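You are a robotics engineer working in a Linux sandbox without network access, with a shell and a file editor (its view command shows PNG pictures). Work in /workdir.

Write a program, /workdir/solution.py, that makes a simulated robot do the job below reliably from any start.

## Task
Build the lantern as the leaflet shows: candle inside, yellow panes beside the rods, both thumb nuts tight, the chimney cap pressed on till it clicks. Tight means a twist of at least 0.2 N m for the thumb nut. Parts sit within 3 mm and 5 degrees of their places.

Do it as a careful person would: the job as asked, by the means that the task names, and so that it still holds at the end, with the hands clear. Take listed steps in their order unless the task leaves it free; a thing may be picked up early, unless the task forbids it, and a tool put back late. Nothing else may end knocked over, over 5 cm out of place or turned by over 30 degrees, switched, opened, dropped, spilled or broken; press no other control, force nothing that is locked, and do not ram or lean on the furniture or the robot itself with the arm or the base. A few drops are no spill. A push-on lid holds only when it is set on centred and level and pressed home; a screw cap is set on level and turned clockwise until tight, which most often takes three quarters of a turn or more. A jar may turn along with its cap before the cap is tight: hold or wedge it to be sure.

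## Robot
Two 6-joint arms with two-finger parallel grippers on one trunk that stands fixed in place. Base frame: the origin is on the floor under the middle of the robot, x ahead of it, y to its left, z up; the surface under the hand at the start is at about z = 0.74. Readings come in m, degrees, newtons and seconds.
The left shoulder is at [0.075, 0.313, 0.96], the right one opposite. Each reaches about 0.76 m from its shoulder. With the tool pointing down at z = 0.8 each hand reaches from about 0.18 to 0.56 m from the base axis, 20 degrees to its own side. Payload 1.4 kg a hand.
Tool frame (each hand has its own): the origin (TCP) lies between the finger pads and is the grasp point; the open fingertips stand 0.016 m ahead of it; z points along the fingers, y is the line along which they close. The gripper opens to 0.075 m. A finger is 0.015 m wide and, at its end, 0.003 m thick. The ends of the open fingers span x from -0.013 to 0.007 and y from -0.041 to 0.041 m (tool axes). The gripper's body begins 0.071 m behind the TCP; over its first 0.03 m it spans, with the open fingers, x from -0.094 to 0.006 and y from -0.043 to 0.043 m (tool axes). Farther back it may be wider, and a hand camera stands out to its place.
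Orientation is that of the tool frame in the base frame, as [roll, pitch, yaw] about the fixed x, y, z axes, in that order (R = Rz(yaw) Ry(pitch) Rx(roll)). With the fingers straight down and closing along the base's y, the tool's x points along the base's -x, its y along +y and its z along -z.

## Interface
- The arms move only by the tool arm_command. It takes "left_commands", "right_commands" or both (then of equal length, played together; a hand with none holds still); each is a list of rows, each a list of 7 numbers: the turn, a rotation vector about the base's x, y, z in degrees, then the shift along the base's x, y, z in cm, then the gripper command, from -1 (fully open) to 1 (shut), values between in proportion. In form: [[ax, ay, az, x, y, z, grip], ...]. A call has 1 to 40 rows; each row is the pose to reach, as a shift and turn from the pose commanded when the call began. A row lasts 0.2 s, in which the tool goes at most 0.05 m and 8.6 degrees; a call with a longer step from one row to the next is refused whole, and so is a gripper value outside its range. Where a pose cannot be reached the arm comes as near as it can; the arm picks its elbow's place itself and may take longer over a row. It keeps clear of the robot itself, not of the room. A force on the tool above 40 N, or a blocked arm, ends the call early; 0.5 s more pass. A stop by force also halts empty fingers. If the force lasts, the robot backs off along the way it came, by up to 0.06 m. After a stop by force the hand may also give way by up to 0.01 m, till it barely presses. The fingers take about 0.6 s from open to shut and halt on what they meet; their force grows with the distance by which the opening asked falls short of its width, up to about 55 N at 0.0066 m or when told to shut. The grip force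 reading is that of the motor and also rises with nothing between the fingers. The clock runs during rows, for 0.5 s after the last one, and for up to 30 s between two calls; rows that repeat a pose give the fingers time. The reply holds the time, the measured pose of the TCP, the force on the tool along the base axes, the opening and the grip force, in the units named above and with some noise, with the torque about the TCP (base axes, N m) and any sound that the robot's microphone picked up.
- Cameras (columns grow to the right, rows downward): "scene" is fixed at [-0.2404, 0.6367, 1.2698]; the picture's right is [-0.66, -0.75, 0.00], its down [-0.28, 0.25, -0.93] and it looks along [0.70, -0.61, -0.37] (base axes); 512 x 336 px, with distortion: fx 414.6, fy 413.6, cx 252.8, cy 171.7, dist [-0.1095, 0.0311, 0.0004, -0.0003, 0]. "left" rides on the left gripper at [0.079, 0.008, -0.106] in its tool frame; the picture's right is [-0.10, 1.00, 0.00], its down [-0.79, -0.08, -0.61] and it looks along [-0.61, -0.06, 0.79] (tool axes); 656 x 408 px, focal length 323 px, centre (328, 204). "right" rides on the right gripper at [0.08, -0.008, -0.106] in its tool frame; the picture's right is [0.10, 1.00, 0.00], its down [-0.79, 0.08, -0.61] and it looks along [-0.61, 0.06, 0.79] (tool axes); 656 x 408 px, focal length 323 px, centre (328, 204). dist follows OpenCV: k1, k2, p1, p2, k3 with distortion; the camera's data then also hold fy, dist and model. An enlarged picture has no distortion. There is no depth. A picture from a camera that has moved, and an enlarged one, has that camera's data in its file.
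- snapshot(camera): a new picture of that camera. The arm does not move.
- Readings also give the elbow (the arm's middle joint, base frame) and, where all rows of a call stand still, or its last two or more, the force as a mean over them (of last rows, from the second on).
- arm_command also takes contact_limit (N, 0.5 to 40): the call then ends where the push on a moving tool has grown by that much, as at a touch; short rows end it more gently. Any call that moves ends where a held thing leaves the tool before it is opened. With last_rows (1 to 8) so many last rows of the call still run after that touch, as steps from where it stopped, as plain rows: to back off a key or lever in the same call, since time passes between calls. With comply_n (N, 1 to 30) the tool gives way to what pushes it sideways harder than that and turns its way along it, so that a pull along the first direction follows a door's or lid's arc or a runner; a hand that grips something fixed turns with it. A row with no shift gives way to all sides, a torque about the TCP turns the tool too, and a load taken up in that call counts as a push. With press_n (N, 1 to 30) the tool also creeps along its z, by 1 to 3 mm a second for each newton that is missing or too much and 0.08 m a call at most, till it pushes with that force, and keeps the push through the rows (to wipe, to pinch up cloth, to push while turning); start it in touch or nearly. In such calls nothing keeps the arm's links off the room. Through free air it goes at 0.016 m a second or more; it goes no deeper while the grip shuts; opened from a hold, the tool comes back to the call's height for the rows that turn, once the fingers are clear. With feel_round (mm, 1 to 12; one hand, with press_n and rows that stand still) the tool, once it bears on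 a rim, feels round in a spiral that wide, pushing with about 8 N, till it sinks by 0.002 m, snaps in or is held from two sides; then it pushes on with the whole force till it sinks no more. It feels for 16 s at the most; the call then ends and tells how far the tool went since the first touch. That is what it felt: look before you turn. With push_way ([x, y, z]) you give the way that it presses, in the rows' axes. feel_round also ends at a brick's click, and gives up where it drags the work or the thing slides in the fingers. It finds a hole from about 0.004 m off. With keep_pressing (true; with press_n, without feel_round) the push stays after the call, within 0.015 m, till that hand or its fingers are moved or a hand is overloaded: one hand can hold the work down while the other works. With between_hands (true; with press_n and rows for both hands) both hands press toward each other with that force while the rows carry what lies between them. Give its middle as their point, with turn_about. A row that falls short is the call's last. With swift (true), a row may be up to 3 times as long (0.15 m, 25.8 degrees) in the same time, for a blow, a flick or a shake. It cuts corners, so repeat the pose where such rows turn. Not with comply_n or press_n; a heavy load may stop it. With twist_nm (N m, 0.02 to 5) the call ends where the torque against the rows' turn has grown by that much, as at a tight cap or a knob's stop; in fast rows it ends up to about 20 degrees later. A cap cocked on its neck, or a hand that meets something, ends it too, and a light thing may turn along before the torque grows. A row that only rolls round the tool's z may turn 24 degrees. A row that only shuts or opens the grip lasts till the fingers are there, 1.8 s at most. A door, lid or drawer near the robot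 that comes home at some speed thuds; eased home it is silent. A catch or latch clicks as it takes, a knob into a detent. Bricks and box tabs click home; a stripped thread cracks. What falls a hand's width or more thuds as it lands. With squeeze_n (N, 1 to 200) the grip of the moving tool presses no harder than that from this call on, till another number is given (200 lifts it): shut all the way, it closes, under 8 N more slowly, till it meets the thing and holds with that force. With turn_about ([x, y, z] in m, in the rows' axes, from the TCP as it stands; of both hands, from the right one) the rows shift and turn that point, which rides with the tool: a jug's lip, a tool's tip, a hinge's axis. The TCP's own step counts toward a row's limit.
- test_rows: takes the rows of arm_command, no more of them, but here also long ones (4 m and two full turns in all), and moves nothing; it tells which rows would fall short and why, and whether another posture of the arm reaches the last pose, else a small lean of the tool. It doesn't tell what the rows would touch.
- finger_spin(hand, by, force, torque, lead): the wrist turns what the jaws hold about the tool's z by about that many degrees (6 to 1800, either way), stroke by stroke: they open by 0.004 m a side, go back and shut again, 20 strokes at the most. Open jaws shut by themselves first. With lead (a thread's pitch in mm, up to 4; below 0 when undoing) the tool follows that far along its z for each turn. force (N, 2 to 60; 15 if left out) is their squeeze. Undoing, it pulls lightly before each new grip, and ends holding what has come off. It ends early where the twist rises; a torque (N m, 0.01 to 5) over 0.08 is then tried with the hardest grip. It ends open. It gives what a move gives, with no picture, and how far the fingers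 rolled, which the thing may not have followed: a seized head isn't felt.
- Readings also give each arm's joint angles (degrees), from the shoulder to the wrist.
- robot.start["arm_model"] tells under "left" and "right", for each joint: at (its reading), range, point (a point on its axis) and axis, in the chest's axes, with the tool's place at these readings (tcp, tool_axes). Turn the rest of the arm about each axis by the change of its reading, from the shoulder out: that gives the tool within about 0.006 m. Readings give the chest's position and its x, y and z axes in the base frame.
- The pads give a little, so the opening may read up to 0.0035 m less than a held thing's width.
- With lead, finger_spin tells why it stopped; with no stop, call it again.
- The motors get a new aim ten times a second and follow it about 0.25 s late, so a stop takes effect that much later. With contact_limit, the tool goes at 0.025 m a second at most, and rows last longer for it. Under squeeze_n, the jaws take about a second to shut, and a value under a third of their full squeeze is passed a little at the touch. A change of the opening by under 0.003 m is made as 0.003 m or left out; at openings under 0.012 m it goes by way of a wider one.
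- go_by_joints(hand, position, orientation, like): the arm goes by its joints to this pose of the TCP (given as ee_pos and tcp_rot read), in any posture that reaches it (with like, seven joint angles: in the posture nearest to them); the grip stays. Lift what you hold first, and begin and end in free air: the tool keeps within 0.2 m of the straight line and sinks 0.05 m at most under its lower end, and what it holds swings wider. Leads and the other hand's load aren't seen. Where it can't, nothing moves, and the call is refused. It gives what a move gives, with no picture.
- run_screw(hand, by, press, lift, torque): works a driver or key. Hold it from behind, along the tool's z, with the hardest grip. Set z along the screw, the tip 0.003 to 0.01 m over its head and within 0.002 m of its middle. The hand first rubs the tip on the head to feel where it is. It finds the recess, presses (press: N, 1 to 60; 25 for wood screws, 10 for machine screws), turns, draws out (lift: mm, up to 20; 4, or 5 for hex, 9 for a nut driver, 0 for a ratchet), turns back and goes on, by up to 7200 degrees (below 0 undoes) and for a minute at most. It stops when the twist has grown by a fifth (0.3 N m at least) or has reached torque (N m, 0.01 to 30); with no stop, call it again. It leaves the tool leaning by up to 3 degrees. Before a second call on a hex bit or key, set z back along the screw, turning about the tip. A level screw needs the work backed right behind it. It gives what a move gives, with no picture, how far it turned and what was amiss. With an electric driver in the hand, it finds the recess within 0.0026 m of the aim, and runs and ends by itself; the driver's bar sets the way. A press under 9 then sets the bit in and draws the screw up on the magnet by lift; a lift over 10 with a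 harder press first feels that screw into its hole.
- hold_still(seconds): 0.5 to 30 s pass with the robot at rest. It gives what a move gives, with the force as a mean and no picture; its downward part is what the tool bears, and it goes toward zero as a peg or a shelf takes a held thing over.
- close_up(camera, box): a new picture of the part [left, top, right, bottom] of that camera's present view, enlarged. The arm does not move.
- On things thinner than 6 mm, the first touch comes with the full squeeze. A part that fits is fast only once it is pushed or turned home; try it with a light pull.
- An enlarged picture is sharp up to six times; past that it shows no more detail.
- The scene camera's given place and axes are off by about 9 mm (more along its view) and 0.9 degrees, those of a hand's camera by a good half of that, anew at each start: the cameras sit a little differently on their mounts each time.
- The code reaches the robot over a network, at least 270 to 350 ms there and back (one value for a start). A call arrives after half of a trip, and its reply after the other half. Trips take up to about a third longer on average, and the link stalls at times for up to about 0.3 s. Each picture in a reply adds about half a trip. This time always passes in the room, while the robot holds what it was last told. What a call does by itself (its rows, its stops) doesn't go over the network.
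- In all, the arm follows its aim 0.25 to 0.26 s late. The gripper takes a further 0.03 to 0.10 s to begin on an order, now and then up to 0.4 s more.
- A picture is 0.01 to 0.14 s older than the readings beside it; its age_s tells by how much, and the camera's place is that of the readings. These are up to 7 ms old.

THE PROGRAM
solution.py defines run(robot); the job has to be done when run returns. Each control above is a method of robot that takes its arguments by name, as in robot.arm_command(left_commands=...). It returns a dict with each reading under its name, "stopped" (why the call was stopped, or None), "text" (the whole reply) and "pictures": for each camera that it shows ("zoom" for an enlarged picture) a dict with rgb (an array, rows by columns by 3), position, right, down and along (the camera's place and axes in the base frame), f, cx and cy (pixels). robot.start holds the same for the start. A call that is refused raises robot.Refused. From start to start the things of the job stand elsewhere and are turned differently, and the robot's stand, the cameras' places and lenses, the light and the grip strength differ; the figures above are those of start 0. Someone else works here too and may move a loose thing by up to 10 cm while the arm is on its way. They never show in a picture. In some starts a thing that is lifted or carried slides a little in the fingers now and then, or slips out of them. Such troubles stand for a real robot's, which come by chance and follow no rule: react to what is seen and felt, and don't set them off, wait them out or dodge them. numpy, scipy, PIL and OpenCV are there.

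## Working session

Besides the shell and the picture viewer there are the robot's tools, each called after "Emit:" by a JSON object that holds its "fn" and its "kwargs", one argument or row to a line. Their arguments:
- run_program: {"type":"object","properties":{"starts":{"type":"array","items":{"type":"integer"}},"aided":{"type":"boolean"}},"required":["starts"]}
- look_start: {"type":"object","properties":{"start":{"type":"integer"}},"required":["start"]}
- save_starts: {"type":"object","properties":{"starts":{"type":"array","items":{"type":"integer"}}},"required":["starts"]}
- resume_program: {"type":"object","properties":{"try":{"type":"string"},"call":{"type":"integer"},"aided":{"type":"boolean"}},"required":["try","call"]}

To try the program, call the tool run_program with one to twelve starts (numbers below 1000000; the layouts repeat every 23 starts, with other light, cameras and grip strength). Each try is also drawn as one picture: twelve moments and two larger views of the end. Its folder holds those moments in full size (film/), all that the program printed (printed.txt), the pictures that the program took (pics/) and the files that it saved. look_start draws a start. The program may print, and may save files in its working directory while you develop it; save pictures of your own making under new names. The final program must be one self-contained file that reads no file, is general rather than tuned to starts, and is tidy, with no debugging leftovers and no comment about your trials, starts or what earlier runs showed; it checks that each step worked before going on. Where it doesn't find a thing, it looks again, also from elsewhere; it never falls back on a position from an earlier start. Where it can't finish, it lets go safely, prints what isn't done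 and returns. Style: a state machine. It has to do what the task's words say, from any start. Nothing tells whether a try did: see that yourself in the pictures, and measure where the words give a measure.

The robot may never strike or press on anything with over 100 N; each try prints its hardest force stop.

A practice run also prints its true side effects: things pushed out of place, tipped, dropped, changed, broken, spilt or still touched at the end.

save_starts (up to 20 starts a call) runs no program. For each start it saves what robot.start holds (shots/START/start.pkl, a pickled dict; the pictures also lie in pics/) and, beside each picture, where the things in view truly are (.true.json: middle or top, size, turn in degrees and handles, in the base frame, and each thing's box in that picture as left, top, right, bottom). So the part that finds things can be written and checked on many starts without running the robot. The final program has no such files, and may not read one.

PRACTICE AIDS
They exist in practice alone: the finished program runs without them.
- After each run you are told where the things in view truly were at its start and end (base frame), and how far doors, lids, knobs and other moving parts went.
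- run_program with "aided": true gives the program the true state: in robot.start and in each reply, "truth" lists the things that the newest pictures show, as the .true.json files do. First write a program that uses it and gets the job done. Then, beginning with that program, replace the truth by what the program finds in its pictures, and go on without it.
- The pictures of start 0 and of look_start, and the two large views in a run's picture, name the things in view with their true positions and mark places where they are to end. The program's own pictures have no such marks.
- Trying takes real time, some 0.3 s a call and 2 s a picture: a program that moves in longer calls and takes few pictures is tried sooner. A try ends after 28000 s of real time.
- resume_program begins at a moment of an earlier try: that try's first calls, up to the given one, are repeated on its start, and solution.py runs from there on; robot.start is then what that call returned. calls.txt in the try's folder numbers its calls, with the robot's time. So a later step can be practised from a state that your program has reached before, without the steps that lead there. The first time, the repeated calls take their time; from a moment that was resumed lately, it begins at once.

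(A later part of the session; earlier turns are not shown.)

```bash
cd /workdir; cat src/55_arm* src/60_workplace*
```

```text
# ---------------------------------------------------------------- the arms


class Trouble(Exception):
    """A step went wrong in a way that another attempt may put right."""


Lens = namedtuple("Lens", "size f centre")


def read_tool(reply, hand):
    R = Rotation.from_euler("xyz", reply[f"{hand}_tcp_rot"], degrees=True).as_matrix()
    return pose(reply[f"{hand}_ee_pos"], R)


def read_camera(data):
    axes = np.column_stack([data["right"], data["down"], data["along"]])
    return pose(data["position"], Rotation.from_matrix(axes).as_matrix())


class Arm:
    """One arm. Its joints are springs with friction: forces are made by aiming past the wanted
    angles, and a fading shake frees the joints where the tool has to stand exactly."""

    SHAKE = vec(1, 1, -1, 1, 1, 1)
    FADE = (1, -0.85, 0.7, -0.6, 0.5, -0.4, 0.3, -0.2, 0.1, 0)
    FRICTION = vec(0.15, 0.6, 0.2, 0.2, 0.1, 0.1)
    GENTLY = 0.5
    OPEN = 75 * MM

    def __init__(self, robot, hand, calibration):
        self.robot, self.hand, self.calibration = robot, hand, calibration
        self.held, self.busy_with, self.grip = None, None, -1.0
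        data = robot.start["pictures"][hand]
        self.lens = Lens(vec(*np.shape(data["rgb"])[1::-1]), data["f"], vec(data["cx"], data["cy"]))
        self.read(robot.start)
        self.take_stock()

    def read(self, reply):
        self.q = backward(self.hand, read_tool(reply, self.hand))
        self.opening, self.moment = reply[f"{self.hand}_opening"], reply[f"{self.hand}_moment"]

    def take_stock(self):
        """Go on from the measured pose."""
        self.goal, self.commanded = self.q, forward(self.hand, self.q)

    @property
    def pose(self):
        return self.calibration.tool(self.hand, self.q)

    @property
    def aimed(self):
        """The pose that the tool was last sent to."""
        return self.calibration.tool(self.hand, self.goal)

    @property
    def camera(self):
        return self.calibration.camera(self.hand, self.q)

    @property
    def shape(self):
        return hand_shape(self.opening, True)

    def joints(self, T):
        return self.calibration.joints(self.hand, T)

    def room(self, T):
        return joint_room(self.joints(T))

    def aim(self, q, push=(0, 0, 0), at=(0, 0, 0)):
        """The pose to command so that at the angles q the tool bears its load and pushes."""
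        torques = joint_torques(self.hand, q, push, at)
        if self.held:
            centre = apply(self.held.local, self.held.shape.middle)
            torques += joint_torques(self.hand, q, Z * self.held.kind.weight, centre)
        return forward(self.hand, np.clip(q + torques / JOINT_SPRING, JOINT_LOW, JOINT_HIGH))

    def row(self, aim, start):
        rotation = turn_of(aim[:3, :3] @ start[:3, :3].T)
        return [float(v) for v in (*rotation, *100 * (origin(aim) - origin(start)), self.grip)]

    def play(self, joints, push=(0, 0, 0), at=(0, 0, 0), **options):
        self.goal = joints[-1]
        return send({self: [self.aim(q, push, at) for q in joints]}, **options)

    def line(self, T, stride, start=None):
        """Joint angles along a straight line, a stride apart."""
        start = self.aimed if start is None else start
        step = step_between(start, T)
        count = int(max(length(step[:3]), length(step[3:]) * 4 * MM) / stride) + 1
        return [self.joints(between(start, T, (k + 1) / count)) for k in range(count)]

    def move(self, T, stride=15 * MM, **options):
        """Go straight to a pose, leading each joint by what its friction would hold it back."""
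        joints = self.line(T, stride)
        lead = self.FRICTION * np.clip((joints[-1] - self.q) / 0.5, -1, 1)
        self.play([q + lead for q in joints], **options)
        self.goal = joints[-1]

    def settle(self, lead_in, size=1.0, **options):
        """Go along the joint angles and come to rest exactly on the last; for free air only."""
        q = lead_in[-1]
        self.play([*lead_in, *(q + size * f * self.SHAKE for f in self.FADE)], **options)
        miss = self.q - q
        trust = np.clip(np.abs(miss).max() / 0.3 - 0.3, 0.2, 1)
        self.commanded = forward(self.hand, backward(self.hand, self.commanded) + trust * miss)
        return length(origin(self.pose) - origin(self.aimed))

    def twist(self, joints, **options):
        """Turn what is gripped along the joint angles, bearing lightly on it; gives the torque felt."""
        self.play(joints, -2 * Z, **options)
        return self.moment[2]

    def grips(self, kind):
        """Whether the fingers are shut on something as thick as this kind of thing."""
        return self.grip > 0.99 and max(kind.width - 4, kind.width / 2) < self.opening / MM < kind.width + 3

    def grip_for(self, opening):
        return float(np.clip(1 - 2 * opening / self.OPEN, -1, 1))

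    def set_fingers(self, opening, **options):
        self.grip = self.grip_for(opening)
        self.play([self.goal], **options)

    def shut(self, squeeze):
        self.set_fingers(0, squeeze_n=squeeze)
        self.play([self.goal] * 2)


def send(moves, **options):
    """Command each arm's list of poses, all arms together; gives the last reply."""
    arms, longest = list(moves), vec(0.045, 7.5) * (3 if options.get("swift") else 1)
    stages = [[arm.commanded for arm in arms]]
    for aims in zip(*moves.values()):
        pairs = list(zip(stages[-1], aims))
        steps = np.array([step_between(*pair) for pair in pairs]).reshape(-1, 2, 3)
        count = int((np.linalg.norm(steps, axis=2) / longest).max()) + 1
        stages += [[between(*pair, (k + 1) / count) for pair in pairs] for k in range(count)]
    while len(stages) > 1:
        rows = np.array([[arm.row(aim, arm.commanded) for arm, aim in zip(arms, aims)]
                         for aims in stages[1:41]])
        count = int((np.linalg.norm(rows[:, :, :3], axis=2).max(1) < 175).cumprod().sum())
        commands = {f"{arm.hand}_commands": rows[:count, k].tolist() for k, arm in enumerate(arms)}
        reply, stages = arms[0].robot.arm_command(**commands, **options), stages[count:]
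        stopped = reply["stopped"] or next((key for key in reply if "out of reach" in key), None)
        for arm, aim in zip(arms, stages[0]):
            arm.commanded = aim
            arm.read(reply)
            if stopped:
                arm.take_stock()
        if stopped:
            raise Trouble(stopped)
    return reply
# ---------------------------------------------------------------- the workplace

# Ways to look at something: heading, steepness, distance, and the camera's roll and pan.
VIEWS = np.array(list(itertools.product(
    range(-120, 121, 15), range(22, 90, 8), (0.8, 1, 1.2, 1.45, 1.75), range(-70, 71, 35), (-22, 0, 22))))
PARKED = {hand: pose((0.29, root[1], 1.04), tool_axes(0, 20)) for hand, root in ROOTS.items()}


class Thing:
    """A part or a fixture; it rides on its parent, which may be another thing or an arm."""

    def __init__(self, kind, T, parent=None):
        self.kind, self.shape = kind, kind.shape
        self.parent, self.local, self.slot = parent, T, None
        self.fitted = self.lost = False
        self.fast = self.shape not in FASTENERS

    @property
    def pose(self):
        return self.local if self.parent is None else self.parent.pose @ self.local

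    @property
    def centre(self):
        return apply(self.pose, self.shape.middle)

    def put(self, T, parent=None):
        self.local, self.parent = T if parent is None else inverse(parent.pose) @ T, parent


class Workplace:
    """The two arms and the things that are known to be around them; plans moves between them."""

    MARGIN, LIMBS_APART = 22 * MM, 140 * MM
    CLEAR_SIGHT = 20.0

    def __init__(self, robot):
        self.robot = robot
        self.calibration = Calibration({
            hand: inverse(read_tool(robot.start, hand)) @ read_camera(robot.start["pictures"][hand])
            for hand in ROOTS})
        self.left, self.right = self.arms = [Arm(robot, hand, self.calibration) for hand in ROOTS]
        self.things, self.setbacks, self.chance = [], 0, np.random.default_rng(0)

    def other(self, arm):
        return self.right if arm is self.left else self.left

    def named(self, name):
        return [thing for thing in self.things if thing.kind.name == name]

    @property
    def base(self):
        return self.named("base")[0]

    @property
    def rack(self):
        return self.named("rack")[0]

    def group(self, thing):
        """A thing with all that rides on it."""
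        return [other for other in self.things if thing in (other, other.parent)]

    def whole(self, thing):
        """What a thing stands in, or else the thing itself."""
        return thing.parent if thing.parent in self.things else thing

    def obstacles(self, *ignored):
        return [Blocker(PLATFORM, np.eye(4), 10 * MM), Blocker(TRUNK, np.eye(4), 0),
                *(Blocker(thing.shape, thing.pose, 0) for thing in self.things if thing not in ignored)]

    def other_hand(self, arm):
        other = self.other(arm)
        return Blocker(other.shape, other.pose, 30 * MM)

    def gap(self, bodies, T, obstacles, limit=MARGIN):
        """How far bodies (shape and pose on the tool) stay from everything, the tool being at T."""
        gap = limit
        for shape, local in bodies:
            place = T @ local
            gap = min(gap, apply(place, shape.corners)[:, 2].min() - TABLE)
            for other in obstacles:
                reach = max(gap, 1 * MM) + other.margin
                gap = min(gap, gap_between(shape, place, other.shape, other.pose, reach) - other.margin)
        return gap

    def elbow_room(self, arm, q, beside):
        """How far an arm at the angles q stays from itself, and from the other arm at the angles beside."""
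        apart = cdist(limbs(arm.hand, q), limbs(self.other(arm).hand, beside)).min() - self.LIMBS_APART
        return min(apart, fold_room(arm.hand, q))

    @staticmethod
    def bodies(arm):
        return [(arm.shape, np.eye(4))] + ([(arm.held.shape, arm.held.local)] if arm.held else [])

    def route(self, arm, goal):
        """Joint angles that take the tool to the goal, clear of everything; None if no way is found."""
        bodies, obstacles = self.bodies(arm), [*self.obstacles(arm.held), self.other_hand(arm)]
        first, last, ends = arm.goal, arm.joints(goal), [arm.aimed, goal]

        def clearance(q, T):
            return min(self.gap(bodies, T, obstacles), self.elbow_room(arm, q, self.other(arm).q))

        end_gaps = [clearance(q, T) - 3 * MM for q, T in zip((first, last), ends)]
        if end_gaps[1] < -3 * MM:
            return None
        lowest = min(T[2, 3] for T in ends) - 5 * MM

        def free(q):
            T = self.calibration.tool(arm.hand, q)
            needed = min(self.MARGIN, *(gap + 0.15 * length(origin(T) - origin(end))
                                        for gap, end in zip(end_gaps, ends)))
            return T[2, 3] > lowest and T[0, 3] < 0.72 and clearance(q, T) > needed - 0.1 * MM

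        stops = [arm.joints(rise(T, height)) for T in ends for height in (0.02, 0.04, 0.07, 0.1, 0.15)]
        stops += [first + share * (last - first) + self.chance.normal((0, -0.5, -0.3, 0, 0, 0)) * size
                  for share, size in itertools.product((0, 0.5, 1), np.geomspace(4, 30, 40))]
        return shortest_way(np.vstack([first, last, np.clip(stops, JOINT_LOW + 2, JOINT_HIGH - 2)]), free)

    def travel(self, arm, T, exact=False, ask_way=True):
        if not exact and near(arm.aimed, T, 5 * MM, 2):
            return
        path = self.route(arm, T)
        if path is None and ask_way:
            self.park(self.other(arm))
            path = self.route(arm, T)
        if path is None:
            raise Trouble(f"no free way for the {arm.hand} arm")
        if exact:
            arm.settle(path)
        else:
            arm.play(path)

    def park(self, arm):
        self.travel(arm, PARKED[arm.hand], ask_way=False)

    def vantage(self, arm, subject, points, distance, elevation, azimuth=None, tried=(), beside=None):
        """A pose of the tool from which its camera shows the points, unlike the views tried and
        clear of the other hand, parked or at the poses beside. After setbacks the choice varies."""
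        target, mount = points.mean(0), self.calibration.mount(arm.hand)
        if azimuth is None:
            azimuth = heading(target - ROOTS[arm.hand])
        turned_by, steep, stretch, roll, pan = VIEWS.T
        sights = np.array([toward(*angles) for angles in zip(azimuth + turned_by, -steep)])
        costs = np.square([turned_by / 35, (steep - elevation) / 16, np.log(stretch) / 0.3, roll / 45, pan / 16]).sum(0)
        costs += sum(8 * np.exp((sights @ old - 1) / 0.06) for old in tried)
        costs += self.chance.random(len(VIEWS)) * min(2 * self.setbacks, 6)
        other = self.other(arm)
        beside = beside or [PARKED[other.hand]]
        bodies, postures = self.bodies(arm), [other.joints(T) for T in beside]
        obstacles = [*self.obstacles(arm.held), *(Blocker(other.shape, T, 15 * MM) for T in beside)]
        blockers = [*self.blockers(arm, subject)[1:], *(Blocker(other.shape, T, 0) for T in beside[:1])]
        foreground = np.array([(target[0] - 0.07, target[1], TABLE)])
        best, least = None, math.inf
        for k in np.argsort(costs):
            if costs[k] >= least:
                break
            sight, eye = sights[k], target - sights[k] * distance * stretch[k]
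            R = turn(sight * roll[k]) @ tool_axes(heading(sight), 90 - steep[k] - self.CLEAR_SIGHT)
            R = R @ turn(mount[:3, 1] * pan[k])
            T = pose(eye - R @ origin(mount), R)
            q = arm.joints(T)
            room = min([0.03, *(self.elbow_room(arm, q, posture) for posture in postures)]) if joint_room(q) > 5 else 0
            if room > 0.015:
                room = self.gap(bodies, T, obstacles, room)
            if room > 0.015:
                cost = (costs[k] + 300 * (0.03 - room) + 12 * hidden(eye, points, blockers).mean()
                        + 6 * PLATFORM.hides(eye, foreground, 0)[0])
                if cost < least:
                    best, least = T, cost
                    self.view_cost = cost, VIEWS[k]  #DBG
        if best is None:
            raise Trouble(f"no place for the {arm.hand} arm to look from")
        return best

    def blockers(self, arm, subject):
        """What may hide the subject's things from an arm's camera."""
        other = self.other(arm)
        return [Blocker(other.shape, other.pose, 6 * MM), Blocker(PLATFORM, np.eye(4), 8 * MM),
                *(Blocker(thing.shape, thing.pose, 1 * MM) for thing in self.things
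                  if thing not in subject and thing.shape is not BOARD)]

    def look(self, arm, points=None, most=4.0):
        """A picture from the arm's camera, enlarged as far as the points stay in it."""
        if points is None:
            data = self.robot.snapshot(camera=arm.hand)["pictures"][arm.hand]
        else:
            box = zoom_box(arm.lens, arm.camera, points, most)
            data = self.robot.close_up(camera=arm.hand, box=box)["pictures"]["zoom"]
        given = self.calibration.given_mounts[arm.hand]
        arm.q = backward(arm.hand, read_camera(data) @ inverse(given))
        picture = Picture(data, arm.camera)
        picture.mask_out(hand_shape(arm.opening), arm.pose, picture.f / 60)
        picture.tag = (arm.hand, self.robot.calls, arm.q)  #DBG
        return picture


def shortest_way(stops, free):
    """The shortest way from the first of these joint angles to the second, by way of any others."""
    strides = (stops[:, None] - stops) / JOINT_STRIDE
    costs, counts = np.linalg.norm(strides, axis=2) + 1, np.abs(strides).max(2).astype(int) + 1

    @lru_cache(maxsize=None)
    def passable(a, b):
        steps = np.linspace(stops[a], stops[b], 2 * counts[a, b] + 1)[1:-1]
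        return all(free(steps[k]) for k in np.argsort((np.arange(len(steps)) * 0.618 + 0.5) % 1))

    for stop in range(2, len(stops)):
        if not passable(0, 1) and not free(stops[stop]):
            costs[stop] = costs[:, stop] = np.inf
    for _ in range(500):
        onward, legs = dijkstra(costs, indices=1, return_predecessors=True)[1], []
        if onward[0] < 0:
            break
        while not legs or legs[-1][1] != 1:
            start = legs[-1][1] if legs else 0
            legs.append((start, onward[start]))
        blocked = next((leg for leg in legs if not passable(*leg)), None)
        if blocked is None:
            return [q for a, b in legs for q in np.linspace(stops[a], stops[b], counts[a, b] + 1)][1:]
        costs[blocked] = costs[blocked[::-1]] = np.inf
    return None


def zoom_box(lens, place, points, most):
    size, seen = lens.size, apply(inverse(place), points)
    pixels = seen[:, :2] / np.maximum(seen[:, 2:], 0.02) * lens.f + lens.centre
    low, high = np.clip(pixels.min(0) - 14, 0, size), np.clip(pixels.max(0) + 14, 0, size)
    half = size / 2 * np.clip(((high - low) / size).max(), 1 / most, 0.98)
    middle = np.clip((low + high) / 2, half, size - half)
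    return [float(v) for v in (*(middle - half), *(middle + half))]
```

```bash
cd /workdir; cat src/65_finding* src/35_parts*
```

```text
# ---------------------------------------------------------------- finding things

REGION = vec(0.14, -0.62), vec(0.72, 0.6)
# Places from which a hand looks round: x, y, heading and tilt.
LOOKOUTS = {"left": [(0.28, 0.24, -8, 27), (0.29, 0.16, -20, 14), (0.29, 0.36, 5, 18), (0.24, 0.2, -30, 0)],
            "right": [(0.28, -0.17, 5, 26), (0.3, -0.16, 5, 13), (0.3, -0.34, 0, 18), (0.24, -0.2, 30, 0)]}
# How a pane may stand where grooves hide and guide its sides: about home, or at any height.
IN_GROOVES = [spread(vec(0.7, 0.5, z) * MM, vec(0.2, 0.5, 0.2)) for z in (2, 8)]


def attitudes(kind, step):
    """The ways in which a part may lie."""
    spins = np.arange(0, kind.spin or 1, step)
    found = [turn(Z * spin) for spin in spins]
    for lean in kind.leans[1:]:
        headings = np.arange(0, 1 if lean == 180 else 360, step if lean > 45 else 2 * step)
        found += [turn(Z * way) @ turn(Y * lean) for way in headings]
    return found


def spots_of(kind, picture, within):
    """Spots in the patches of a part's colour that a picture shows within a mask."""
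    height, least = TABLE + min(kind.shape.extent[2], 0.03), min(0.2 * kind.shape.radius ** 2, 3e-4)
    mask = (picture.colours[kind.colours[0]] & within).astype(np.uint8)
    mask = cv2.morphologyEx(mask, cv2.MORPH_OPEN, np.ones((3, 3), np.uint8))
    labels = cv2.connectedComponents(mask)[1]
    v, u = np.nonzero(labels)
    spots, labels = picture.at_height(np.column_stack([u, v]), height), labels[v, u]
    areas = picture.local(spots)[:, 2] ** 3 / (picture.eye[2] - height) / picture.f ** 2
    inside = ((spots[:, :2] > REGION[0]) & (spots[:, :2] < REGION[1])).all(1)
    found = []
    for label in np.nonzero(np.bincount(labels, areas * inside) > least)[0]:
        patch, area = spots[inside & (labels == label)], areas[inside & (labels == label)]
        cells = ((patch - patch.min(0)) // 0.065).astype(int) @ (1, 100, 0)
        found += [patch[cells == cell].mean(0) for cell in np.unique(cells)
                  if area[cells == cell].sum() > least]
    return found


class Finder(Workplace):
    """Finds things in the pictures of the hand cameras and keeps the calibration up to date."""

    def see_fingers(self, arm):
        """Learn how the camera sits on the hand, against another background if need be."""
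        given, shape = self.calibration.given_mounts[arm.hand], hand_shape(arm.opening)
        guesses = [pose(vec(x, 0, z) * MM) for x, z in itertools.product((-8, 0, 8), range(-14, 15, 7))]
        for number in range(len(LOOKOUTS[arm.hand])):
            picture = Picture(self.robot.snapshot(camera=arm.hand)["pictures"][arm.hand], given, 0.05 * MM)
            starts = best_first(search(picture, shape, guesses, 40, 4, keep_height=False))[:6]
            fit = max((fit_edges([picture], shape, np.eye(4), spread(5 * MM, 0.35), [start], (20, 12, 6, 3))
                       for _, start in starts), key=lambda fit: fit.share)
            note("fingers", [picture], shape, fit)  #DBG
            if fit.share > 0.8:
                return self.calibration.see_fingers(arm.hand, inverse(given) @ fit.pose, fit.info)
            self.look_round(arm, number)
        raise Trouble(f"the {arm.hand} fingers are not seen well")

    def look_round(self, arm, number):
        """Go to a lookout and take a picture."""
        x, y, yaw, tilt = LOOKOUTS[arm.hand][number]
        self.travel(arm, pose((x, y, 1.0 + 0.002 * tilt), tool_axes(yaw, tilt)))
        picture = self.look(arm)
        picture.blockers = self.blockers(arm, ())
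        return picture

    def floor(self, spot):
        """The height of what lies under a spot."""
        for name, top in (("base", 24), ("board", 10), ("rack", 10)):
            for thing in self.named(name):
                if not thing.lost and (np.abs(apply(inverse(thing.pose), spot)[:2]) < thing.shape.extent[:2]).all():
                    return TABLE + top * MM
        return TABLE

    @staticmethod
    def lies_on(fixture, thing):
        """Whether a thing is wholly off the table and over a fixture."""
        over = np.abs(apply(inverse(fixture.pose), thing.centre)[:2]) < fixture.shape.extent[:2]
        return over.all() and apply(thing.pose, thing.shape.corners)[:, 2].min() > TABLE + 6 * MM

    def resting(self, picture, shape, R, spot):
        """The pose of a part that is turned by R, rests on what is under it and is seen at a spot."""
        corners = (shape.corners - shape.middle) @ R.T
        foot = corners[corners[:, 2] < corners[:, 2].min() + 0.3 * MM].mean(0)
        pixel = picture.pixels(spot)
        spot = picture.at_height(pixel, TABLE + 5 * MM - foot[2])
        spot = picture.at_height(pixel, self.floor(spot + foot) - foot[2])
        return pose(spot - R @ shape.middle, R)

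    def doubt(self, arm, T, shift, angle):
        """The covariance of a thing's seen pose, with so much doubt of its own."""
        return self.calibration.doubt(arm.hand, arm.q, T) + spread(shift, angle)

    def find_large(self, arm, picture, kind, shape):
        """The best fit of one of the large, upright things in a picture."""
        guesses, within = [], picture.unclaimed()
        for spot in spots_of(kind, picture, within):
            place = vec(*spot[:2], self.floor(spot))
            guesses += [pose(place, R) for R in attitudes(kind, 10)]
        found = best_first(search(picture, shape, guesses, 54, 3))[:30]
        found = best_first([(score * picture.coloured(shape, T, kind.colours, within), T)
                            for score, T in found])
        best = None
        for _, T in found[:4]:
            tilt = 4 if shape is ROOF else 1
            doubt = self.doubt(arm, T, vec(12, 12, 3 * tilt) * MM, vec(tilt, tilt, 5))
            fit = locate(picture, shape, T, doubt, rounds=2)
            if picture.coloured(shape, fit.pose, kind.colours, within) > 0.55 and fit.count > 40:
                best = max(best or fit, fit, key=lambda f: f.share)
                if best.share > 0.88:
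                    break
        note(f"large {kind.name}", [picture], shape, best)  #DBG
        return best

    def frame(self, thing, without=None):
        """A thing with what stands firmly on it: the things, and their joint shape."""
        things = [thing, *(other for other in self.group(thing)
                           if other not in (thing, without) and other.shape in (POST, ROOF))]
        shape = Shape(thing.shape.smooth)
        for other in things:
            shape.add(other.shape, np.eye(4) if other is thing else other.local)
        return things, shape

    def anchor(self, arm, picture, without=None):
        """Place a picture by the base that it shows, and learn from the difference."""
        things, shape = self.frame(self.base, without)
        picture.blockers, picture.slack = self.blockers(arm, things), 0.1 * MM
        doubt = self.doubt(arm, self.base.pose, 0, 0)
        fit = locate(picture, shape, self.base.pose, doubt, rounds=5)
        good = fit.share > 0.73 and fit.count > 60
        note("anchor", [picture], shape, fit, step_between(self.base.pose, fit.pose), Quiet((self.base.pose, doubt)))  #DBG
        if good:
            seen = inverse(picture.place) @ fit.pose
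            self.calibration.see_base(arm.hand, arm.q, seen, fit.info)
            picture.place = self.base.pose @ inverse(seen)
        picture.slack = 0.25 * MM if good else 1.5 * MM
        return good

    def lookouts(self, first):
        """Pictures from one lookout after the other, by the given arm first, if its hand is empty."""
        for arm in (first, self.other(first)):
            for number in range(0 if arm.held else len(LOOKOUTS[arm.hand])):
                yield arm, self.look_round(arm, number)

    def find_base(self):
        base, shape = self.base, self.frame(self.base)[1]
        seen = self.find_fixture(self.right, base.kind, shape, base)
        before = yaw_of(base.pose)
        self.calibration.place_base(flat_pose(*seen[:2, 3], TABLE, before + wrap(yaw_of(seen) - before, 180)), 15 * MM, 4)

    def view_base(self, arm, swing_by, elevation):
        things, shape = self.frame(self.base)
        points = apply(self.base.pose, shape.corners)
        azimuth = heading(self.base.centre - ROOTS[arm.hand]) + swing_by
        self.travel(arm, self.vantage(arm, things, points, 0.3, elevation, azimuth))
        return self.anchor(arm, self.look(arm, points, 2))

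    def find_fixture(self, first, kind, shape, stale=None):
        """The pose of a large thing; stale is that thing, if it was known to be somewhere else."""
        best, share = None, 0.66
        for arm, picture in self.lookouts(first):
            picture.blockers = self.blockers(arm, self.group(stale) if stale else ())
            fit = self.find_large(arm, picture, kind, shape)
            if fit and fit.share > share:
                spot = picture.at_height(picture.pixels(origin(fit.pose)), TABLE)
                best, share = fit.pose if shape is ROOF else flat_pose(*spot, yaw_of(fit.pose)), fit.share
            if share > 0.75:
                break
        if best is None:
            raise Trouble(f"the {kind.name} is nowhere to be seen")
        return best

    def seen_at(self, kind, T):
        """Where two views show a part that is thought to be near the pose T; None if they don't."""
        shape, spot = kind.shape, apply(T, kind.shape.middle)
        arm = self.nearest_arm(spot)
        pictures = self.two_views(arm, spot, shape.radius + 15 * MM, [])
        doubt = self.doubt(arm, T, 0, 0) + (IN_GROOVES[0] if shape is PANE else spread(4 * MM, 2))
        starts = [locate(picture, shape, T, doubt, 0.8).pose for picture in pictures]
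        fit = fit_edges(pictures, shape, T, doubt, starts, (6, 4, 3))
        coloured = max(picture.coloured(shape, fit.pose, kind.colours, picture.clear > 0) for picture in pictures)
        note(f"seen_at {kind.name}", pictures, shape, fit, step_between(T, fit.pose), coloured)  #DBG
        there = length(level(origin(fit.pose) - origin(T))) < 12 * MM
        return fit.pose if there and fit.share > 0.72 and fit.count > 25 and coloured > 0.2 else None

    def nearest_arm(self, spot):
        return min(self.arms, key=lambda arm: length(spot - ROOTS[arm.hand]) + bool(arm.held))

    def two_views(self, arm, spot, radius, tried):
        points = spot + radius * np.vstack([np.eye(3), -np.eye(3)]) * (0.4, 0.4, 0.1) + Z * 5 * MM
        pictures = []
        for elevation in (54, 36):
            self.travel(arm, self.vantage(arm, (), points, max(0.24, 3 * radius), elevation, tried=tried))
            picture = self.look(arm, spot + 2.5 * (points - spot), 3.5)
            picture.blockers = self.blockers(arm, ())
            pictures.append(picture)
            tried.append(unit(spot - picture.eye))
        return pictures

    def candidates(self, picture, kinds):
        """Where small parts of these kinds may be, likeliest first."""
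        found = []
        for kind in kinds:
            within = picture.clear > 0 if kind.shape is CANDLE else picture.unclaimed(RACK)
            for spot in spots_of(kind, picture, within):
                guesses = [self.resting(picture, kind.shape, R, spot) for R in attitudes(kind, 30)]
                reach = 0.8 * kind.shape.radius * picture.f / length(spot - picture.eye)
                for score, T in best_first(search(picture, kind.shape, guesses, reach, 1))[:3]:
                    score *= picture.coloured(kind.shape, T, kind.colours, within)
                    found.append((score, apply(T, kind.shape.middle)))
        spots = []
        for score, spot in best_first(found):
            if score > 0.03 and all(length(spot - other) > 25 * MM for _, other in spots):
                spots.append((score, spot))
        say("candidates", [kind.name for kind in kinds], [(round(float(s), 2), (p * 1e3).round().tolist()) for s, p in spots[:5]]) if kinds and "robot" in DEV else 0  #DBG
        return [spot for _, spot in spots]

    def resting_fits(self, pictures, kind, spot):
        """Fits of a part near a spot, two for each of the leans at which it may rest."""
        shape, turns, found = kind.shape, attitudes(kind, 15), []
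        for picture in pictures:
            guesses = [self.resting(picture, shape, R, spot) for R in turns]
            pixels_per_metre = picture.f / length(spot - picture.eye)
            scale = int(np.clip(shape.radius * pixels_per_metre / 20, 2, 4))
            found.append(search(picture, shape, guesses, 0.025 * pixels_per_metre, scale))
        ranked = best_first([(sum(score for score, _ in views), [T for _, T in views]) for views in zip(*found)])
        for lean in kind.leans:
            for _, starts in [entry for entry in ranked if abs(lean_of(entry[1][0]) - lean) < 1][:2]:
                doubt = spread(6 * MM, vec(1, 1, 8 if kind.spin else 0.1) * (10 if lean % 180 else 1))
                yield fit_edges(pictures, shape, between(*starts, 0.5), doubt, starts, (12, 8, 5, 3))

    def identify(self, pictures, kinds, spot):
        """The part that two views of a spot show: a score, its kind and its pose. One that is
        upside down is favoured, for it shows the edges of an upright one and more."""
        tried = []
        for kind in kinds:
            fallen = post_fits(pictures, spot) if kind.shape is POST else ()
            for fit in (*self.resting_fits(pictures, kind, spot), *fallen):
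                coloured = max(picture.coloured(kind.shape, fit.pose, kind.colours, picture.clear > 0)
                               for picture in pictures)
                shown = min(1, fit.count / 250) if kind.shape is POST else 1
                shown *= length(apply(fit.pose, kind.shape.middle) - spot) < 0.1
                favour = 0.08 if upside_down(fit.pose) and fit.share > 0.76 else 0.03 * (lean_of(fit.pose) < 5)
                tried.append((fit.share * shown * min(1, 2 * coloured) + favour, kind, fit))
        score, kind, fit = best_first(tried)[0]
        note(f"identify {kind.name}", pictures, kind.shape, fit, Quiet((spot,)), [(round(s, 2), k.name, round(lean_of(f.pose))) for s, k, f in best_first(tried)[:5]])  #DBG
        return score, kind, fit.pose

    def examine(self, spot, kinds):
        """Look closely at a spot; gives the part that lies there, or None."""
        arm, tried = self.nearest_arm(spot), []
        radius = max(kind.shape.radius + (50 if kind.shape is POST else 15) * MM for kind in kinds)
        for _ in range(2):
            pictures = self.two_views(arm, spot, radius, tried)
            score, kind, T = self.identify(pictures, kinds, spot)
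            if score > 0.76:
                return Thing(kind, squared(kind, wick_up(pictures, T) if kind.shape is CANDLE else T))
            if score < 0.6:
                break
            spot = apply(T, kind.shape.middle)
        return None

    def suspects(self, wanted, strays):
        """Spots where the wanted parts may lie, each with the kinds to expect there: first where
        lost parts were last, then what the lookouts show."""
        for thing in strays:
            if thing.shape in (CANDLE, *FASTENERS) and length(level(thing.centre - self.base.centre)) > BASE.radius:
                yield level(thing.centre) + Z * (self.floor(thing.centre) + thing.shape.extent[2]), [thing.kind]
        named = []
        for _, picture in self.lookouts(self.left if "post" in wanted else self.right):
            for colour in ("brass", "white", "red"):
                kinds = [KINDS[name] for name in sorted(set(wanted)) if KINDS[name].colours[0] == colour]
                spots = [spot for spot in self.candidates(picture, kinds)
                         if sum(length(spot - old) < 20 * MM for old in named) < 2]
                for spot in spots[:1 + sum(KINDS[name] in kinds for name in wanted)]:
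                    named.append(spot)
                    yield spot, kinds

    def taken(self, spot, reach):
        """Whether a known thing has its middle within reach of a spot."""
        return any(length(spot - thing.centre) < reach for thing in self.things)

    def find_small(self, wanted, strays):
        """Look for parts, given as a list of names with one entry for each, till all are found."""
        wanted = list(wanted)
        for spot, kinds in self.suspects(wanted, strays):
            if self.taken(spot, 20 * MM) or not any(kind.name in wanted for kind in kinds):
                continue
            thing = self.examine(spot, kinds)
            if thing and thing.kind.name in wanted and not self.taken(thing.centre, 12 * MM):
                wanted.remove(thing.kind.name)
                self.things.append(thing)
                if self.lies_on(self.rack, thing):
                    thing.put(thing.pose, self.rack)
                    thing.slot = thing.local
                say("found", thing.kind.name, thing.pose)  #DBG
            if not wanted:
                return
        raise Trouble(f"not to be seen: {', '.join(wanted)}")


def upside_down(T):
    return lean_of(T) > 120


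def squared(kind, T):
    """The same pose of a round part, but with its y axis level."""
    axis = T[:3, 2]
    if kind.spin or abs(axis[2]) > 0.9999:
        return T
    across = unit(np.cross(Z, axis))
    return pose(origin(T), np.column_stack([np.cross(across, axis), across, axis]))


def wick_up(pictures, T):
    """Of a candle's two poses, end for end, the one in which the pictures show its wick."""
    def evidence(P):
        wick = apply(P, [(0, 0, z * MM) for z in np.linspace(60.5, 65, 6)])
        seen = []
        for picture in pictures:
            pixels = picture.pixels(wick)
            shown = picture.shows(pixels) & ~hidden(picture.eye, wick, [*picture.blockers, Blocker(CANDLE, P, 0)])
            if shown.sum() > 3:
                size = int(3 * MM * picture.f / length(wick[0] - picture.eye)) | 1
                light = picture.tones[:, :, 0]
                around = cv2.morphologyEx(light, cv2.MORPH_CLOSE, np.ones((size, size)))
                thin = cv2.dilate(1 - (light + 0.01) / (around + 0.01), np.ones((size, size)))
                seen.append(np.median(sample(thin, pixels[shown][None])))
        return np.mean(seen) if seen else 0.46
    flipped = T @ pose(2 * CANDLE.middle, turn(Y * 180))
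    say("wick", evidence(T), evidence(flipped), T)  #DBG
    return max(T, flipped, key=evidence)
# ---------------------------------------------------------------- the parts
# Each part's frame has its origin in the middle of its underside, with z up.
# The shapes are drawn in millimetres.

TABLE = 0.74
SIDES = (-1, 1)
QUARTERS = list(itertools.product(SIDES, SIDES))
RACK_ROW = (-69, -23, 23, 69)


def make_base():
    shape = Shape().stack([(94, 67, 0), (94, 67, 5)]).stack([(92, 65, 5), (92, 65, 24)])
    for i, j in QUARTERS:
        shape.loop(rectangle(7.4, 7.4, 24, (50 * i, 50 * j)))
    for i in SIDES:
        shape.lathe([(6.5, 24), (6.5, 130)], (80.1 * i, 0))
        shape.lathe([(3, 130), (3, 146)], (80.1 * i, 0), rims=(-1,))
    return shape.lathe([(23, 24), (23, 34)]).circle(19.5, 34).scaled(MM)


def make_post():
    def bar(half, taper, centre):
        tip = half - taper
        shape.stack([(tip, tip, 0), (half, half, 5), (half, half, 119), (tip, tip, 124)], centre)
    shape = Shape()
    bar(3, 0.95, (0, 0))
    for i, j in QUARTERS:
        bar(2.57, 1.08, (4.43 * i, 4.43 * j))
    return shape.scaled(MM)


def make_pane():
    shape = Shape()
    half = (45, 0), (46.5, 2), (46.5, 103), (45, 105)
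    rim = [*half, *((-x, z) for x, z in half[::-1])]
    for side in SIDES:
        shape.loop([vec(x, 1.5 * side, z) for x, z in rim])
    return shape.solid([a for a, _ in shape.lines]).scaled(MM)


def make_roof():
    shape = Shape().stack([(94, 67, 0), (94, 67, 4)]).stack([(48, 56.1, 4), (17, 17, 28.1)])
    shape.lathe([(15, 28.1), (15, 53.8)])
    shape.lathe([(11.5, 53.8), (11.5, 59.5), (10.3, 62.6)], rims=(0, 2))
    return shape.circle(4, 4, (80, 0)).circle(4, 4, (-80, 0)).scaled(MM)


def make_rack():
    shape = Shape().stack([(95, 95, 0), (95, 95, 10)])
    shape.stack([(88, 15.8, 10), (88, 15.8, 34)], (0, -66))
    for x in RACK_ROW:
        shape.loop(rectangle(8, 8, 34, (x, -66)))
        shape.stack([(7.5, 45, 10), (7.5, 45, 30)], (x, 40))
    return shape.scaled(MM)


@lru_cache(maxsize=None)
def make_hand(half, camera=False):
    """The gripper in its tool frame, for half its opening; its edges are those its camera sees."""
    shape = Shape()
    for side in SIDES:
        tip, knuckle, root, outer, heel = (
            [vec(x, side * (y + half), z) for x, y, z in corners] for corners in (
                [(-7.7, -0.2, 14.8), (6, 0, 16), (6, 2.8, 16), (-7.7, 2.7, 14.8)],
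                [(6.1, 0.3, -11.4), (6.2, 7.6, -11.4), (-28.5, 1, -11.4), (-28.5, 6, -11.4)],
                [(8.2, 20, -63.1), (8.2, 4, -63.1), (-66, 2, -55), (-70, 22, -63)],
                [(6.2, 25.2, -53.2)],
                [(-44.7, 1.3, -30.6)]))
        shape.path(heel + tip[:3] + knuckle[1:2] + outer).path(root[:2])
        shape.solid(tip + knuckle).solid(knuckle + outer + root)
    shape.solid(np.vstack([rectangle(51, max(43, half + 25), z, (-44, 0)) for z in (-65, -101)]))
    shape.solid(np.vstack([rectangle(34, 34, z, (-44, 0)) for z in (-101, -250)]))
    if camera:
        lens = pose((80, 0, -106), turn(-Y * 37.5))
        shape.solid(apply(lens, np.vstack([rectangle(22, 30, z) for z in (3, -28)])))
        shape.solid(np.vstack([rectangle(50, 12, z, (40, 0)) for z in (-122, -140)]))
    return shape.scaled(MM)


def hand_shape(opening, camera=False):
    return make_hand(round(opening / MM * 2) / 4, camera)


BASE, POST, PANE, ROOF, RACK = make_base(), make_post(), make_pane(), make_roof(), make_rack()
CANDLE = Shape().lathe([(17.5, 0), (19, 1.6), (19, 58.5), (18.4, 59.8)]).scaled(MM)
NUT = Shape().lathe([(12.8, 5), (12.8, 15.1)]).lathe([(7, 0), (7, 5)])
NUT = NUT.circle(3.3, 0).circle(3.3, 15.1).scaled(MM)
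CAP = Shape(smooth=True).lathe([(17, 0), (17, 13.8), (12.2, 20.6), (1, 24)], rims=(0, 1, 2))
CAP = CAP.circle(11.8, 0).scaled(MM)
FASTENERS, THREAD, PITCH = (NUT, CAP), 6.3 * MM, 1 * MM
BOARD = Shape().stack([(110, 110, 0), (110, 110, 10)]).scaled(MM)
TRUNK = Shape().stack([(60, 120, 885), (60, 120, 1300)]).scaled(MM)
PLATFORM = Shape().stack([(150, 500, 740), (150, 500, 885)]).scaled(MM)

# How a thing looks and how it is held. spin: the turn that leaves it as it was, 0 if it is round;
# leans: the angles at which it may come to rest; weight and squeeze in newtons; hold: the point by
# which it is gripped; sides: the turn between the ways to grip it there; width: its thickness
# there; depth: how far along the fingers that point comes to lie (these in millimetres).
Kind = namedtuple("Kind", "name shape colours spin leans weight squeeze hold sides width depth")
KINDS = {row[0]: Kind(*row) for row in (
    ("base", BASE, ("green",), 180, (0,), 13, 200, (80.1, 0, 84), 15, 13, -3),
    ("rack", RACK, ("wood", "brass", "red"), 360, (0,), 5, 200, (-70, -66, 25), 180, 32, 7),
    ("board", BOARD, ("wood",), 90, (0,), 0, None, None, None, None, None),
    ("candle", CANDLE, ("white", "grey"), 0, (0, 70, 90), 0.6, 25, (0, 0, 40), 15, 38, 6),
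    ("post", POST, ("brass",), 90, (0, 90), 1.4, 200, (0, 0, 110), 90, 14, 5),
    ("red pane", PANE, ("red",), 180, (0,), 0.7, 25, (0, 0, 88), 180, 3, 5),
    ("yellow pane", PANE, ("brass",), 180, (0,), 0.7, 25, (0, 0, 88), 180, 3, 5),
    ("roof", ROOF, ("green",), 180, (0,), 1.7, 200, (0, 0, 41), 10, 30, 8),
    ("nut", NUT, ("brass",), 0, (0, 22, 52, 90, 180), 0.4, 30, (0, 0, 10), 15, 25, 10),
    ("cap", CAP, ("brass",), 0, (0, 20, 35, 90, 160, 180), 0.5, 30, (0, 0, 8), 15, 34, 11))}
```

```bash
cd /workdir; cat src/70_handling*
```

```text
# ---------------------------------------------------------------- handling things

LIFT = 35 * MM
BODY_PLAY = 0.08  # room kept between the hand and the table, for each metre behind the grasp point
TILTS = (0, *(sign * tilt for tilt in (10, 20, 30, 45, 52, 60, 75, 90, 120, 135, 142, 150) for sign in (1, -1)))

# grip: the tool's pose in the thing's frame; end: the pose that the thing is taken to.
Plan = namedtuple("Plan", "arm grip end")


def grips(kind, tilts, lowers=(0,)):
    """The ways to hold a thing, at its usual point or so much lower, best first: a cost, and the
    grips that its symmetry makes alike."""
    period, found = kind.spin or kind.sides, []
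    sides = range(0, 360 if any(kind.hold[:2]) else period, kind.sides)
    for tilt, shallower, side, lower in itertools.product(tilts, range(0, 16 - kind.depth, 4)[:3], sides, lowers):
        R = tool_axes(side, tilt)
        G = pose((kind.hold - R[:, 2] * (kind.depth + shallower) - Z * lower) * MM, R)
        alike = [pose(R=turn(Z * spin)) @ G for spin in range(0, 360, period)]
        found.append(((tilt / 25) ** 2 + shallower, alike))
    return sorted(found, key=lambda entry: entry[0])


def wide_for(kind):
    """The opening with which the fingers go round a thing."""
    return min(Arm.OPEN, (kind.width + 22) * MM)


def narrow_for(kind):
    """The opening with which the fingers leave a thing."""
    return (kind.width + 12) * MM


def backed(T, kind):
    """The tool's pose T, drawn back till the fingers are clear of a thing."""
    top = kind.shape.corners[:, 2].max() - kind.hold[2] * MM
    return T @ pose(-Z * max(45 * MM, top + 28 * MM))


class Handler(Finder):
    """Takes hold of things, carries them and slides them over the table."""

    def strain(self, arm, kind, T, opening, obstacles, lift=0.0):
        """How awkward it is to hold something with the tool at T and to lift it from there;
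        infinite if the arm or the room does not allow it."""
        poses, room, gap, other = [T, backed(T, kind), rise(T, lift)], math.inf, 12 * MM, self.other(arm)
        for P in poses:
            room = min(room, arm.room(P))
            if room < 3:
                return math.inf
        if self.elbow_room(arm, arm.joints(T), other.joints(PARKED[other.hand])) < 0:
            return math.inf
        hand = hand_shape(opening, True)
        play = BODY_PLAY * np.maximum(-hand.corners[:, 2], 0)
        gap = min(gap, (apply(T, hand.corners)[:, 2] - play).min() - TABLE)
        for P in poses:
            gap = self.gap([(hand, np.eye(4))], P, obstacles, gap)
            if gap < 1.1 * MM:
                return math.inf
        return 16 / room + 10 * MM / gap + (arm.joints(T)[5] / 90) ** 2

    def plan(self, thing, targets, arms, tilts=TILTS, lift=LIFT, lowers=(0,)):
        """The best way to take a thing in one grip to the first target that allows it, or None.
        After setbacks the choice varies."""
        kind, here, best, least = thing.kind, self.obstacles(), None, math.inf
        ways = list(itertools.product(grips(kind, tilts, lowers), arms))

        @lru_cache(maxsize=None)
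        def taking(way):
            (_, alike), arm = ways[way]
            return [self.strain(arm, kind, thing.pose @ G, wide_for(kind), here, LIFT)
                    + self.chance.random() * min(self.setbacks, 2) for G in alike]

        for target in targets:
            there = [*self.obstacles(thing), Blocker(thing.shape, target, 0)]
            for way, ((cost, alike), arm) in enumerate(ways):
                if cost + 2 < least and cost + min(taking(way)) < least:
                    first = taking(way)
                    last = [self.strain(arm, kind, target @ G, narrow_for(kind), there, lift) for G in alike]
                    if cost + min(first) + min(last) < least:
                        grip, least = alike[np.argmin(first)], cost + min(first) + min(last)
                        best = Plan(arm, grip, target @ alike[np.argmin(last)] @ inverse(grip))
            if best:
                break
        return best

    def sweeps(self, thing, way):
        """The things that one would brush by sliding a thing through these poses."""
        return [other for other in self.things if other not in self.group(thing) and any(
            gap_between(thing.shape, T, other.shape, other.pose, 15 * MM) < 15 * MM for T in way)]

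    def plan_slide(self, thing, way, arms):
        """The best plans, one for each arm, to slide a thing through the poses; None if there are none."""
        kind, group, choices = thing.kind, self.group(thing), []
        stages = [(T, [*self.obstacles(*group), *(Blocker(part.shape, T @ inverse(thing.pose) @ part.pose, 0)
                                                  for part in group)])
                  for T in (way[0], way[-1], way[len(way) // 2])]
        for arm in arms:
            choices.append([])
            for cost, alike in grips(kind, (0, 10, 20, 30, 40, 50)):
                G = min(alike, key=lambda G: length(origin(way[-1] @ G) - ROOTS[arm.hand]))
                for T, obstacles in stages:
                    if cost < math.inf:
                        cost += self.strain(arm, kind, T @ G, wide_for(kind), obstacles) / 2
                if cost < math.inf:
                    choices[-1].append((cost, Plan(arm, G, way[-1])))
        hand = hand_shape(wide_for(kind), True)
        for team in sorted(itertools.product(*choices), key=lambda team: sum(cost for cost, _ in team)):
            places = [(plan.grip, backed(plan.grip, kind)) for _, plan in team]
            if len(team) == 1 or all(gap_between(hand, A, hand, B, 0.04) > 0.035
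                                     for A, B in itertools.product(*places)):
                return [plan for _, plan in team]
        return None

    def refresh(self, arm, thing):
        """Look at a thing, or at what it stands in, and put its pose right; tells if it is there."""
        whole = self.whole(thing)
        things, shape = self.frame(whole)
        picture = self.look(arm, apply(whole.pose, shape.corners), 3)
        if whole is self.base:
            return self.anchor(arm, picture)
        picture.blockers = self.blockers(arm, things)
        tilt = 2 if whole.shape is ROOF else 0.5
        doubt = self.doubt(arm, whole.pose, vec(3, 3, tilt) * MM, vec(tilt, tilt, 2))
        fit = locate(picture, shape, whole.pose, doubt, enough=0.8)
        note(f"refresh {whole.kind.name}", [picture], shape, fit, step_between(whole.pose, fit.pose))  #DBG
        if fit.share < 0.68 or fit.count < 30:
            return False
        whole.put(fit.pose)
        return True

    def take_hold(self, thing, plans):
        kind = thing.kind
        for arm, grip, _ in plans:
            arm.grip = arm.grip_for(wide_for(kind))
            self.travel(arm, backed(thing.pose @ grip, kind), exact=True, ask_way=arm is plans[0].arm)
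            if not self.refresh(arm, thing):
                thing.lost = thing.shape is POST
                self.whole(thing).lost = True
                raise Trouble(f"the {kind.name} is not where it was")
        for arm, grip, _ in plans:
            T, arm.busy_with = thing.pose @ grip, kind
            above = between(backed(T, kind), T, 0.2)
            miss = arm.settle([*arm.line(above, 10 * MM), *arm.line(T, 10 * MM, above)], Arm.GENTLY)
            say("at grasp", step_between(T, arm.pose))  #DBG
            if miss > 6 * MM:
                self.whole(thing).lost = True
                raise Trouble(f"the fingers met something on their way to the {kind.name}")
            arm.shut(kind.squeeze)
            say("shut", arm.opening, step_between(T, arm.pose))  #DBG
        if not all(plan.arm.grips(kind) for plan in plans):
            thing.lost = self.whole(thing).lost = True
            raise Trouble(f"the fingers missed the {kind.name}")

    def let_go(self, kind, *arms):
        """Take the strain off what the fingers hold, open them and draw back."""
        with suppress(Trouble):
            send({arm: [arm.aim(arm.q)] * 2 for arm in arms})
        for arm in arms:
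            arm.goal, arm.held = arm.q, None
            arm.set_fingers(narrow_for(kind))
        for arm in arms:
            arm.busy_with = None
            arm.move(backed(arm.aimed, kind), 8 * MM)

    def pick_up(self, thing, plan, lift=LIFT):
        arm = plan.arm
        self.take_hold(thing, [plan])
        thing.put(arm.pose @ centred(thing.kind, inverse(arm.pose) @ thing.pose, inverse(plan.grip)), arm)
        arm.held = thing
        arm.move(rise(arm.aimed, lift), 7 * MM)
        if not arm.grips(thing.kind):
            raise Trouble(f"the {thing.kind.name} slipped out of the fingers")

    def rake(self, thing):
        """Draw a lying post sideways toward an arm with its open fingers, if there is room."""
        arm, across = self.nearest_arm(thing.centre), unit(np.cross(Z, thing.pose[:3, 2]))
        across *= math.copysign(1, across @ (ROOTS[arm.hand] - thing.centre))
        start = pose(level(thing.centre - 21 * MM * across) + Z * (TABLE + 21 * MM), tool_axes(heading(-across), 35))
        others = self.obstacles(thing)
        pull = max((turn(Z * slant) @ across * 70 * MM for slant in (0, 20, -20, 40, -40)), key=lambda pull: min(
            gap_between(POST, shifted(thing.pose, pull), other.shape, other.pose, 10 * MM) for other in others))
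        end = shifted(start, pull)
        if all(self.strain(arm, thing.kind, T, Arm.OPEN, others, LIFT) < math.inf for T in (start, end)):
            arm.grip = arm.grip_for(Arm.OPEN)
            self.travel(arm, rise(start, LIFT), exact=True)
            arm.settle(arm.line(start, 8 * MM), Arm.GENTLY)
            arm.move(end, 6 * MM)
            arm.move(shifted(end, 2 * LIFT * Z - 0.4 * pull), 10 * MM)

    def slide(self, thing, way, plans):
        """Slide a thing through the poses, pulling as hard as its friction turns out to need."""
        self.take_hold(thing, plans)
        arms, force = [plan.arm for plan in plans], thing.kind.weight / len(plans)
        grips_now = [inverse(thing.pose) @ arm.pose for arm in arms]
        for T in [*way[1:], *[way[-1]] * 4]:
            ends = [T @ grip for grip in grips_now]
            pulls = [level(origin(end) - origin(arm.pose)) for arm, end in zip(arms, ends)]
            if max(map(length, pulls)) < 5 * MM:
                continue
            low = Z * (0.5 * thing.kind.hold[2] * MM)
            send({arm: [arm.aim(arm.joints(between(arm.pose, end, share)), unit(pull) * force - Z, -low @ end[:3, :3])
                        for share in (0.25, 0.5, 0.75, 1, 1)] for arm, end, pull in zip(arms, ends, pulls)})
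            lag = np.mean([(origin(end) - origin(arm.pose)) @ unit(pull) for arm, end, pull in zip(arms, ends, pulls)])
            force = float(np.clip(force + 90 * lag, 0, 12))
            say("slide", T, force, *(step_between(end, arm.pose) for arm, end in zip(arms, ends)), [a.opening for a in arms])  #DBG
        miss = np.mean([origin(arm.pose) - origin(end) for arm, end in zip(arms, ends)], axis=0)
        if thing is self.base:
            self.calibration.place_base(shifted(way[-1], level(miss)), 4 * MM, 3)
        else:
            thing.put(shifted(way[-1], level(miss)))
        self.let_go(thing.kind, *arms)
        if not self.refresh(arms[0], thing):
            thing.lost = True
            raise Trouble(f"the {thing.kind.name} did not come along")


def centred(kind, found, planned):
    """Where a thing comes to lie in the tool's frame as the fingers shut on it."""
    point = apply(found, vec(*kind.hold) * MM) * (1, 0, 1)
    return pose(point - planned[:3, :3] @ kind.hold * MM, planned[:3, :3])
```

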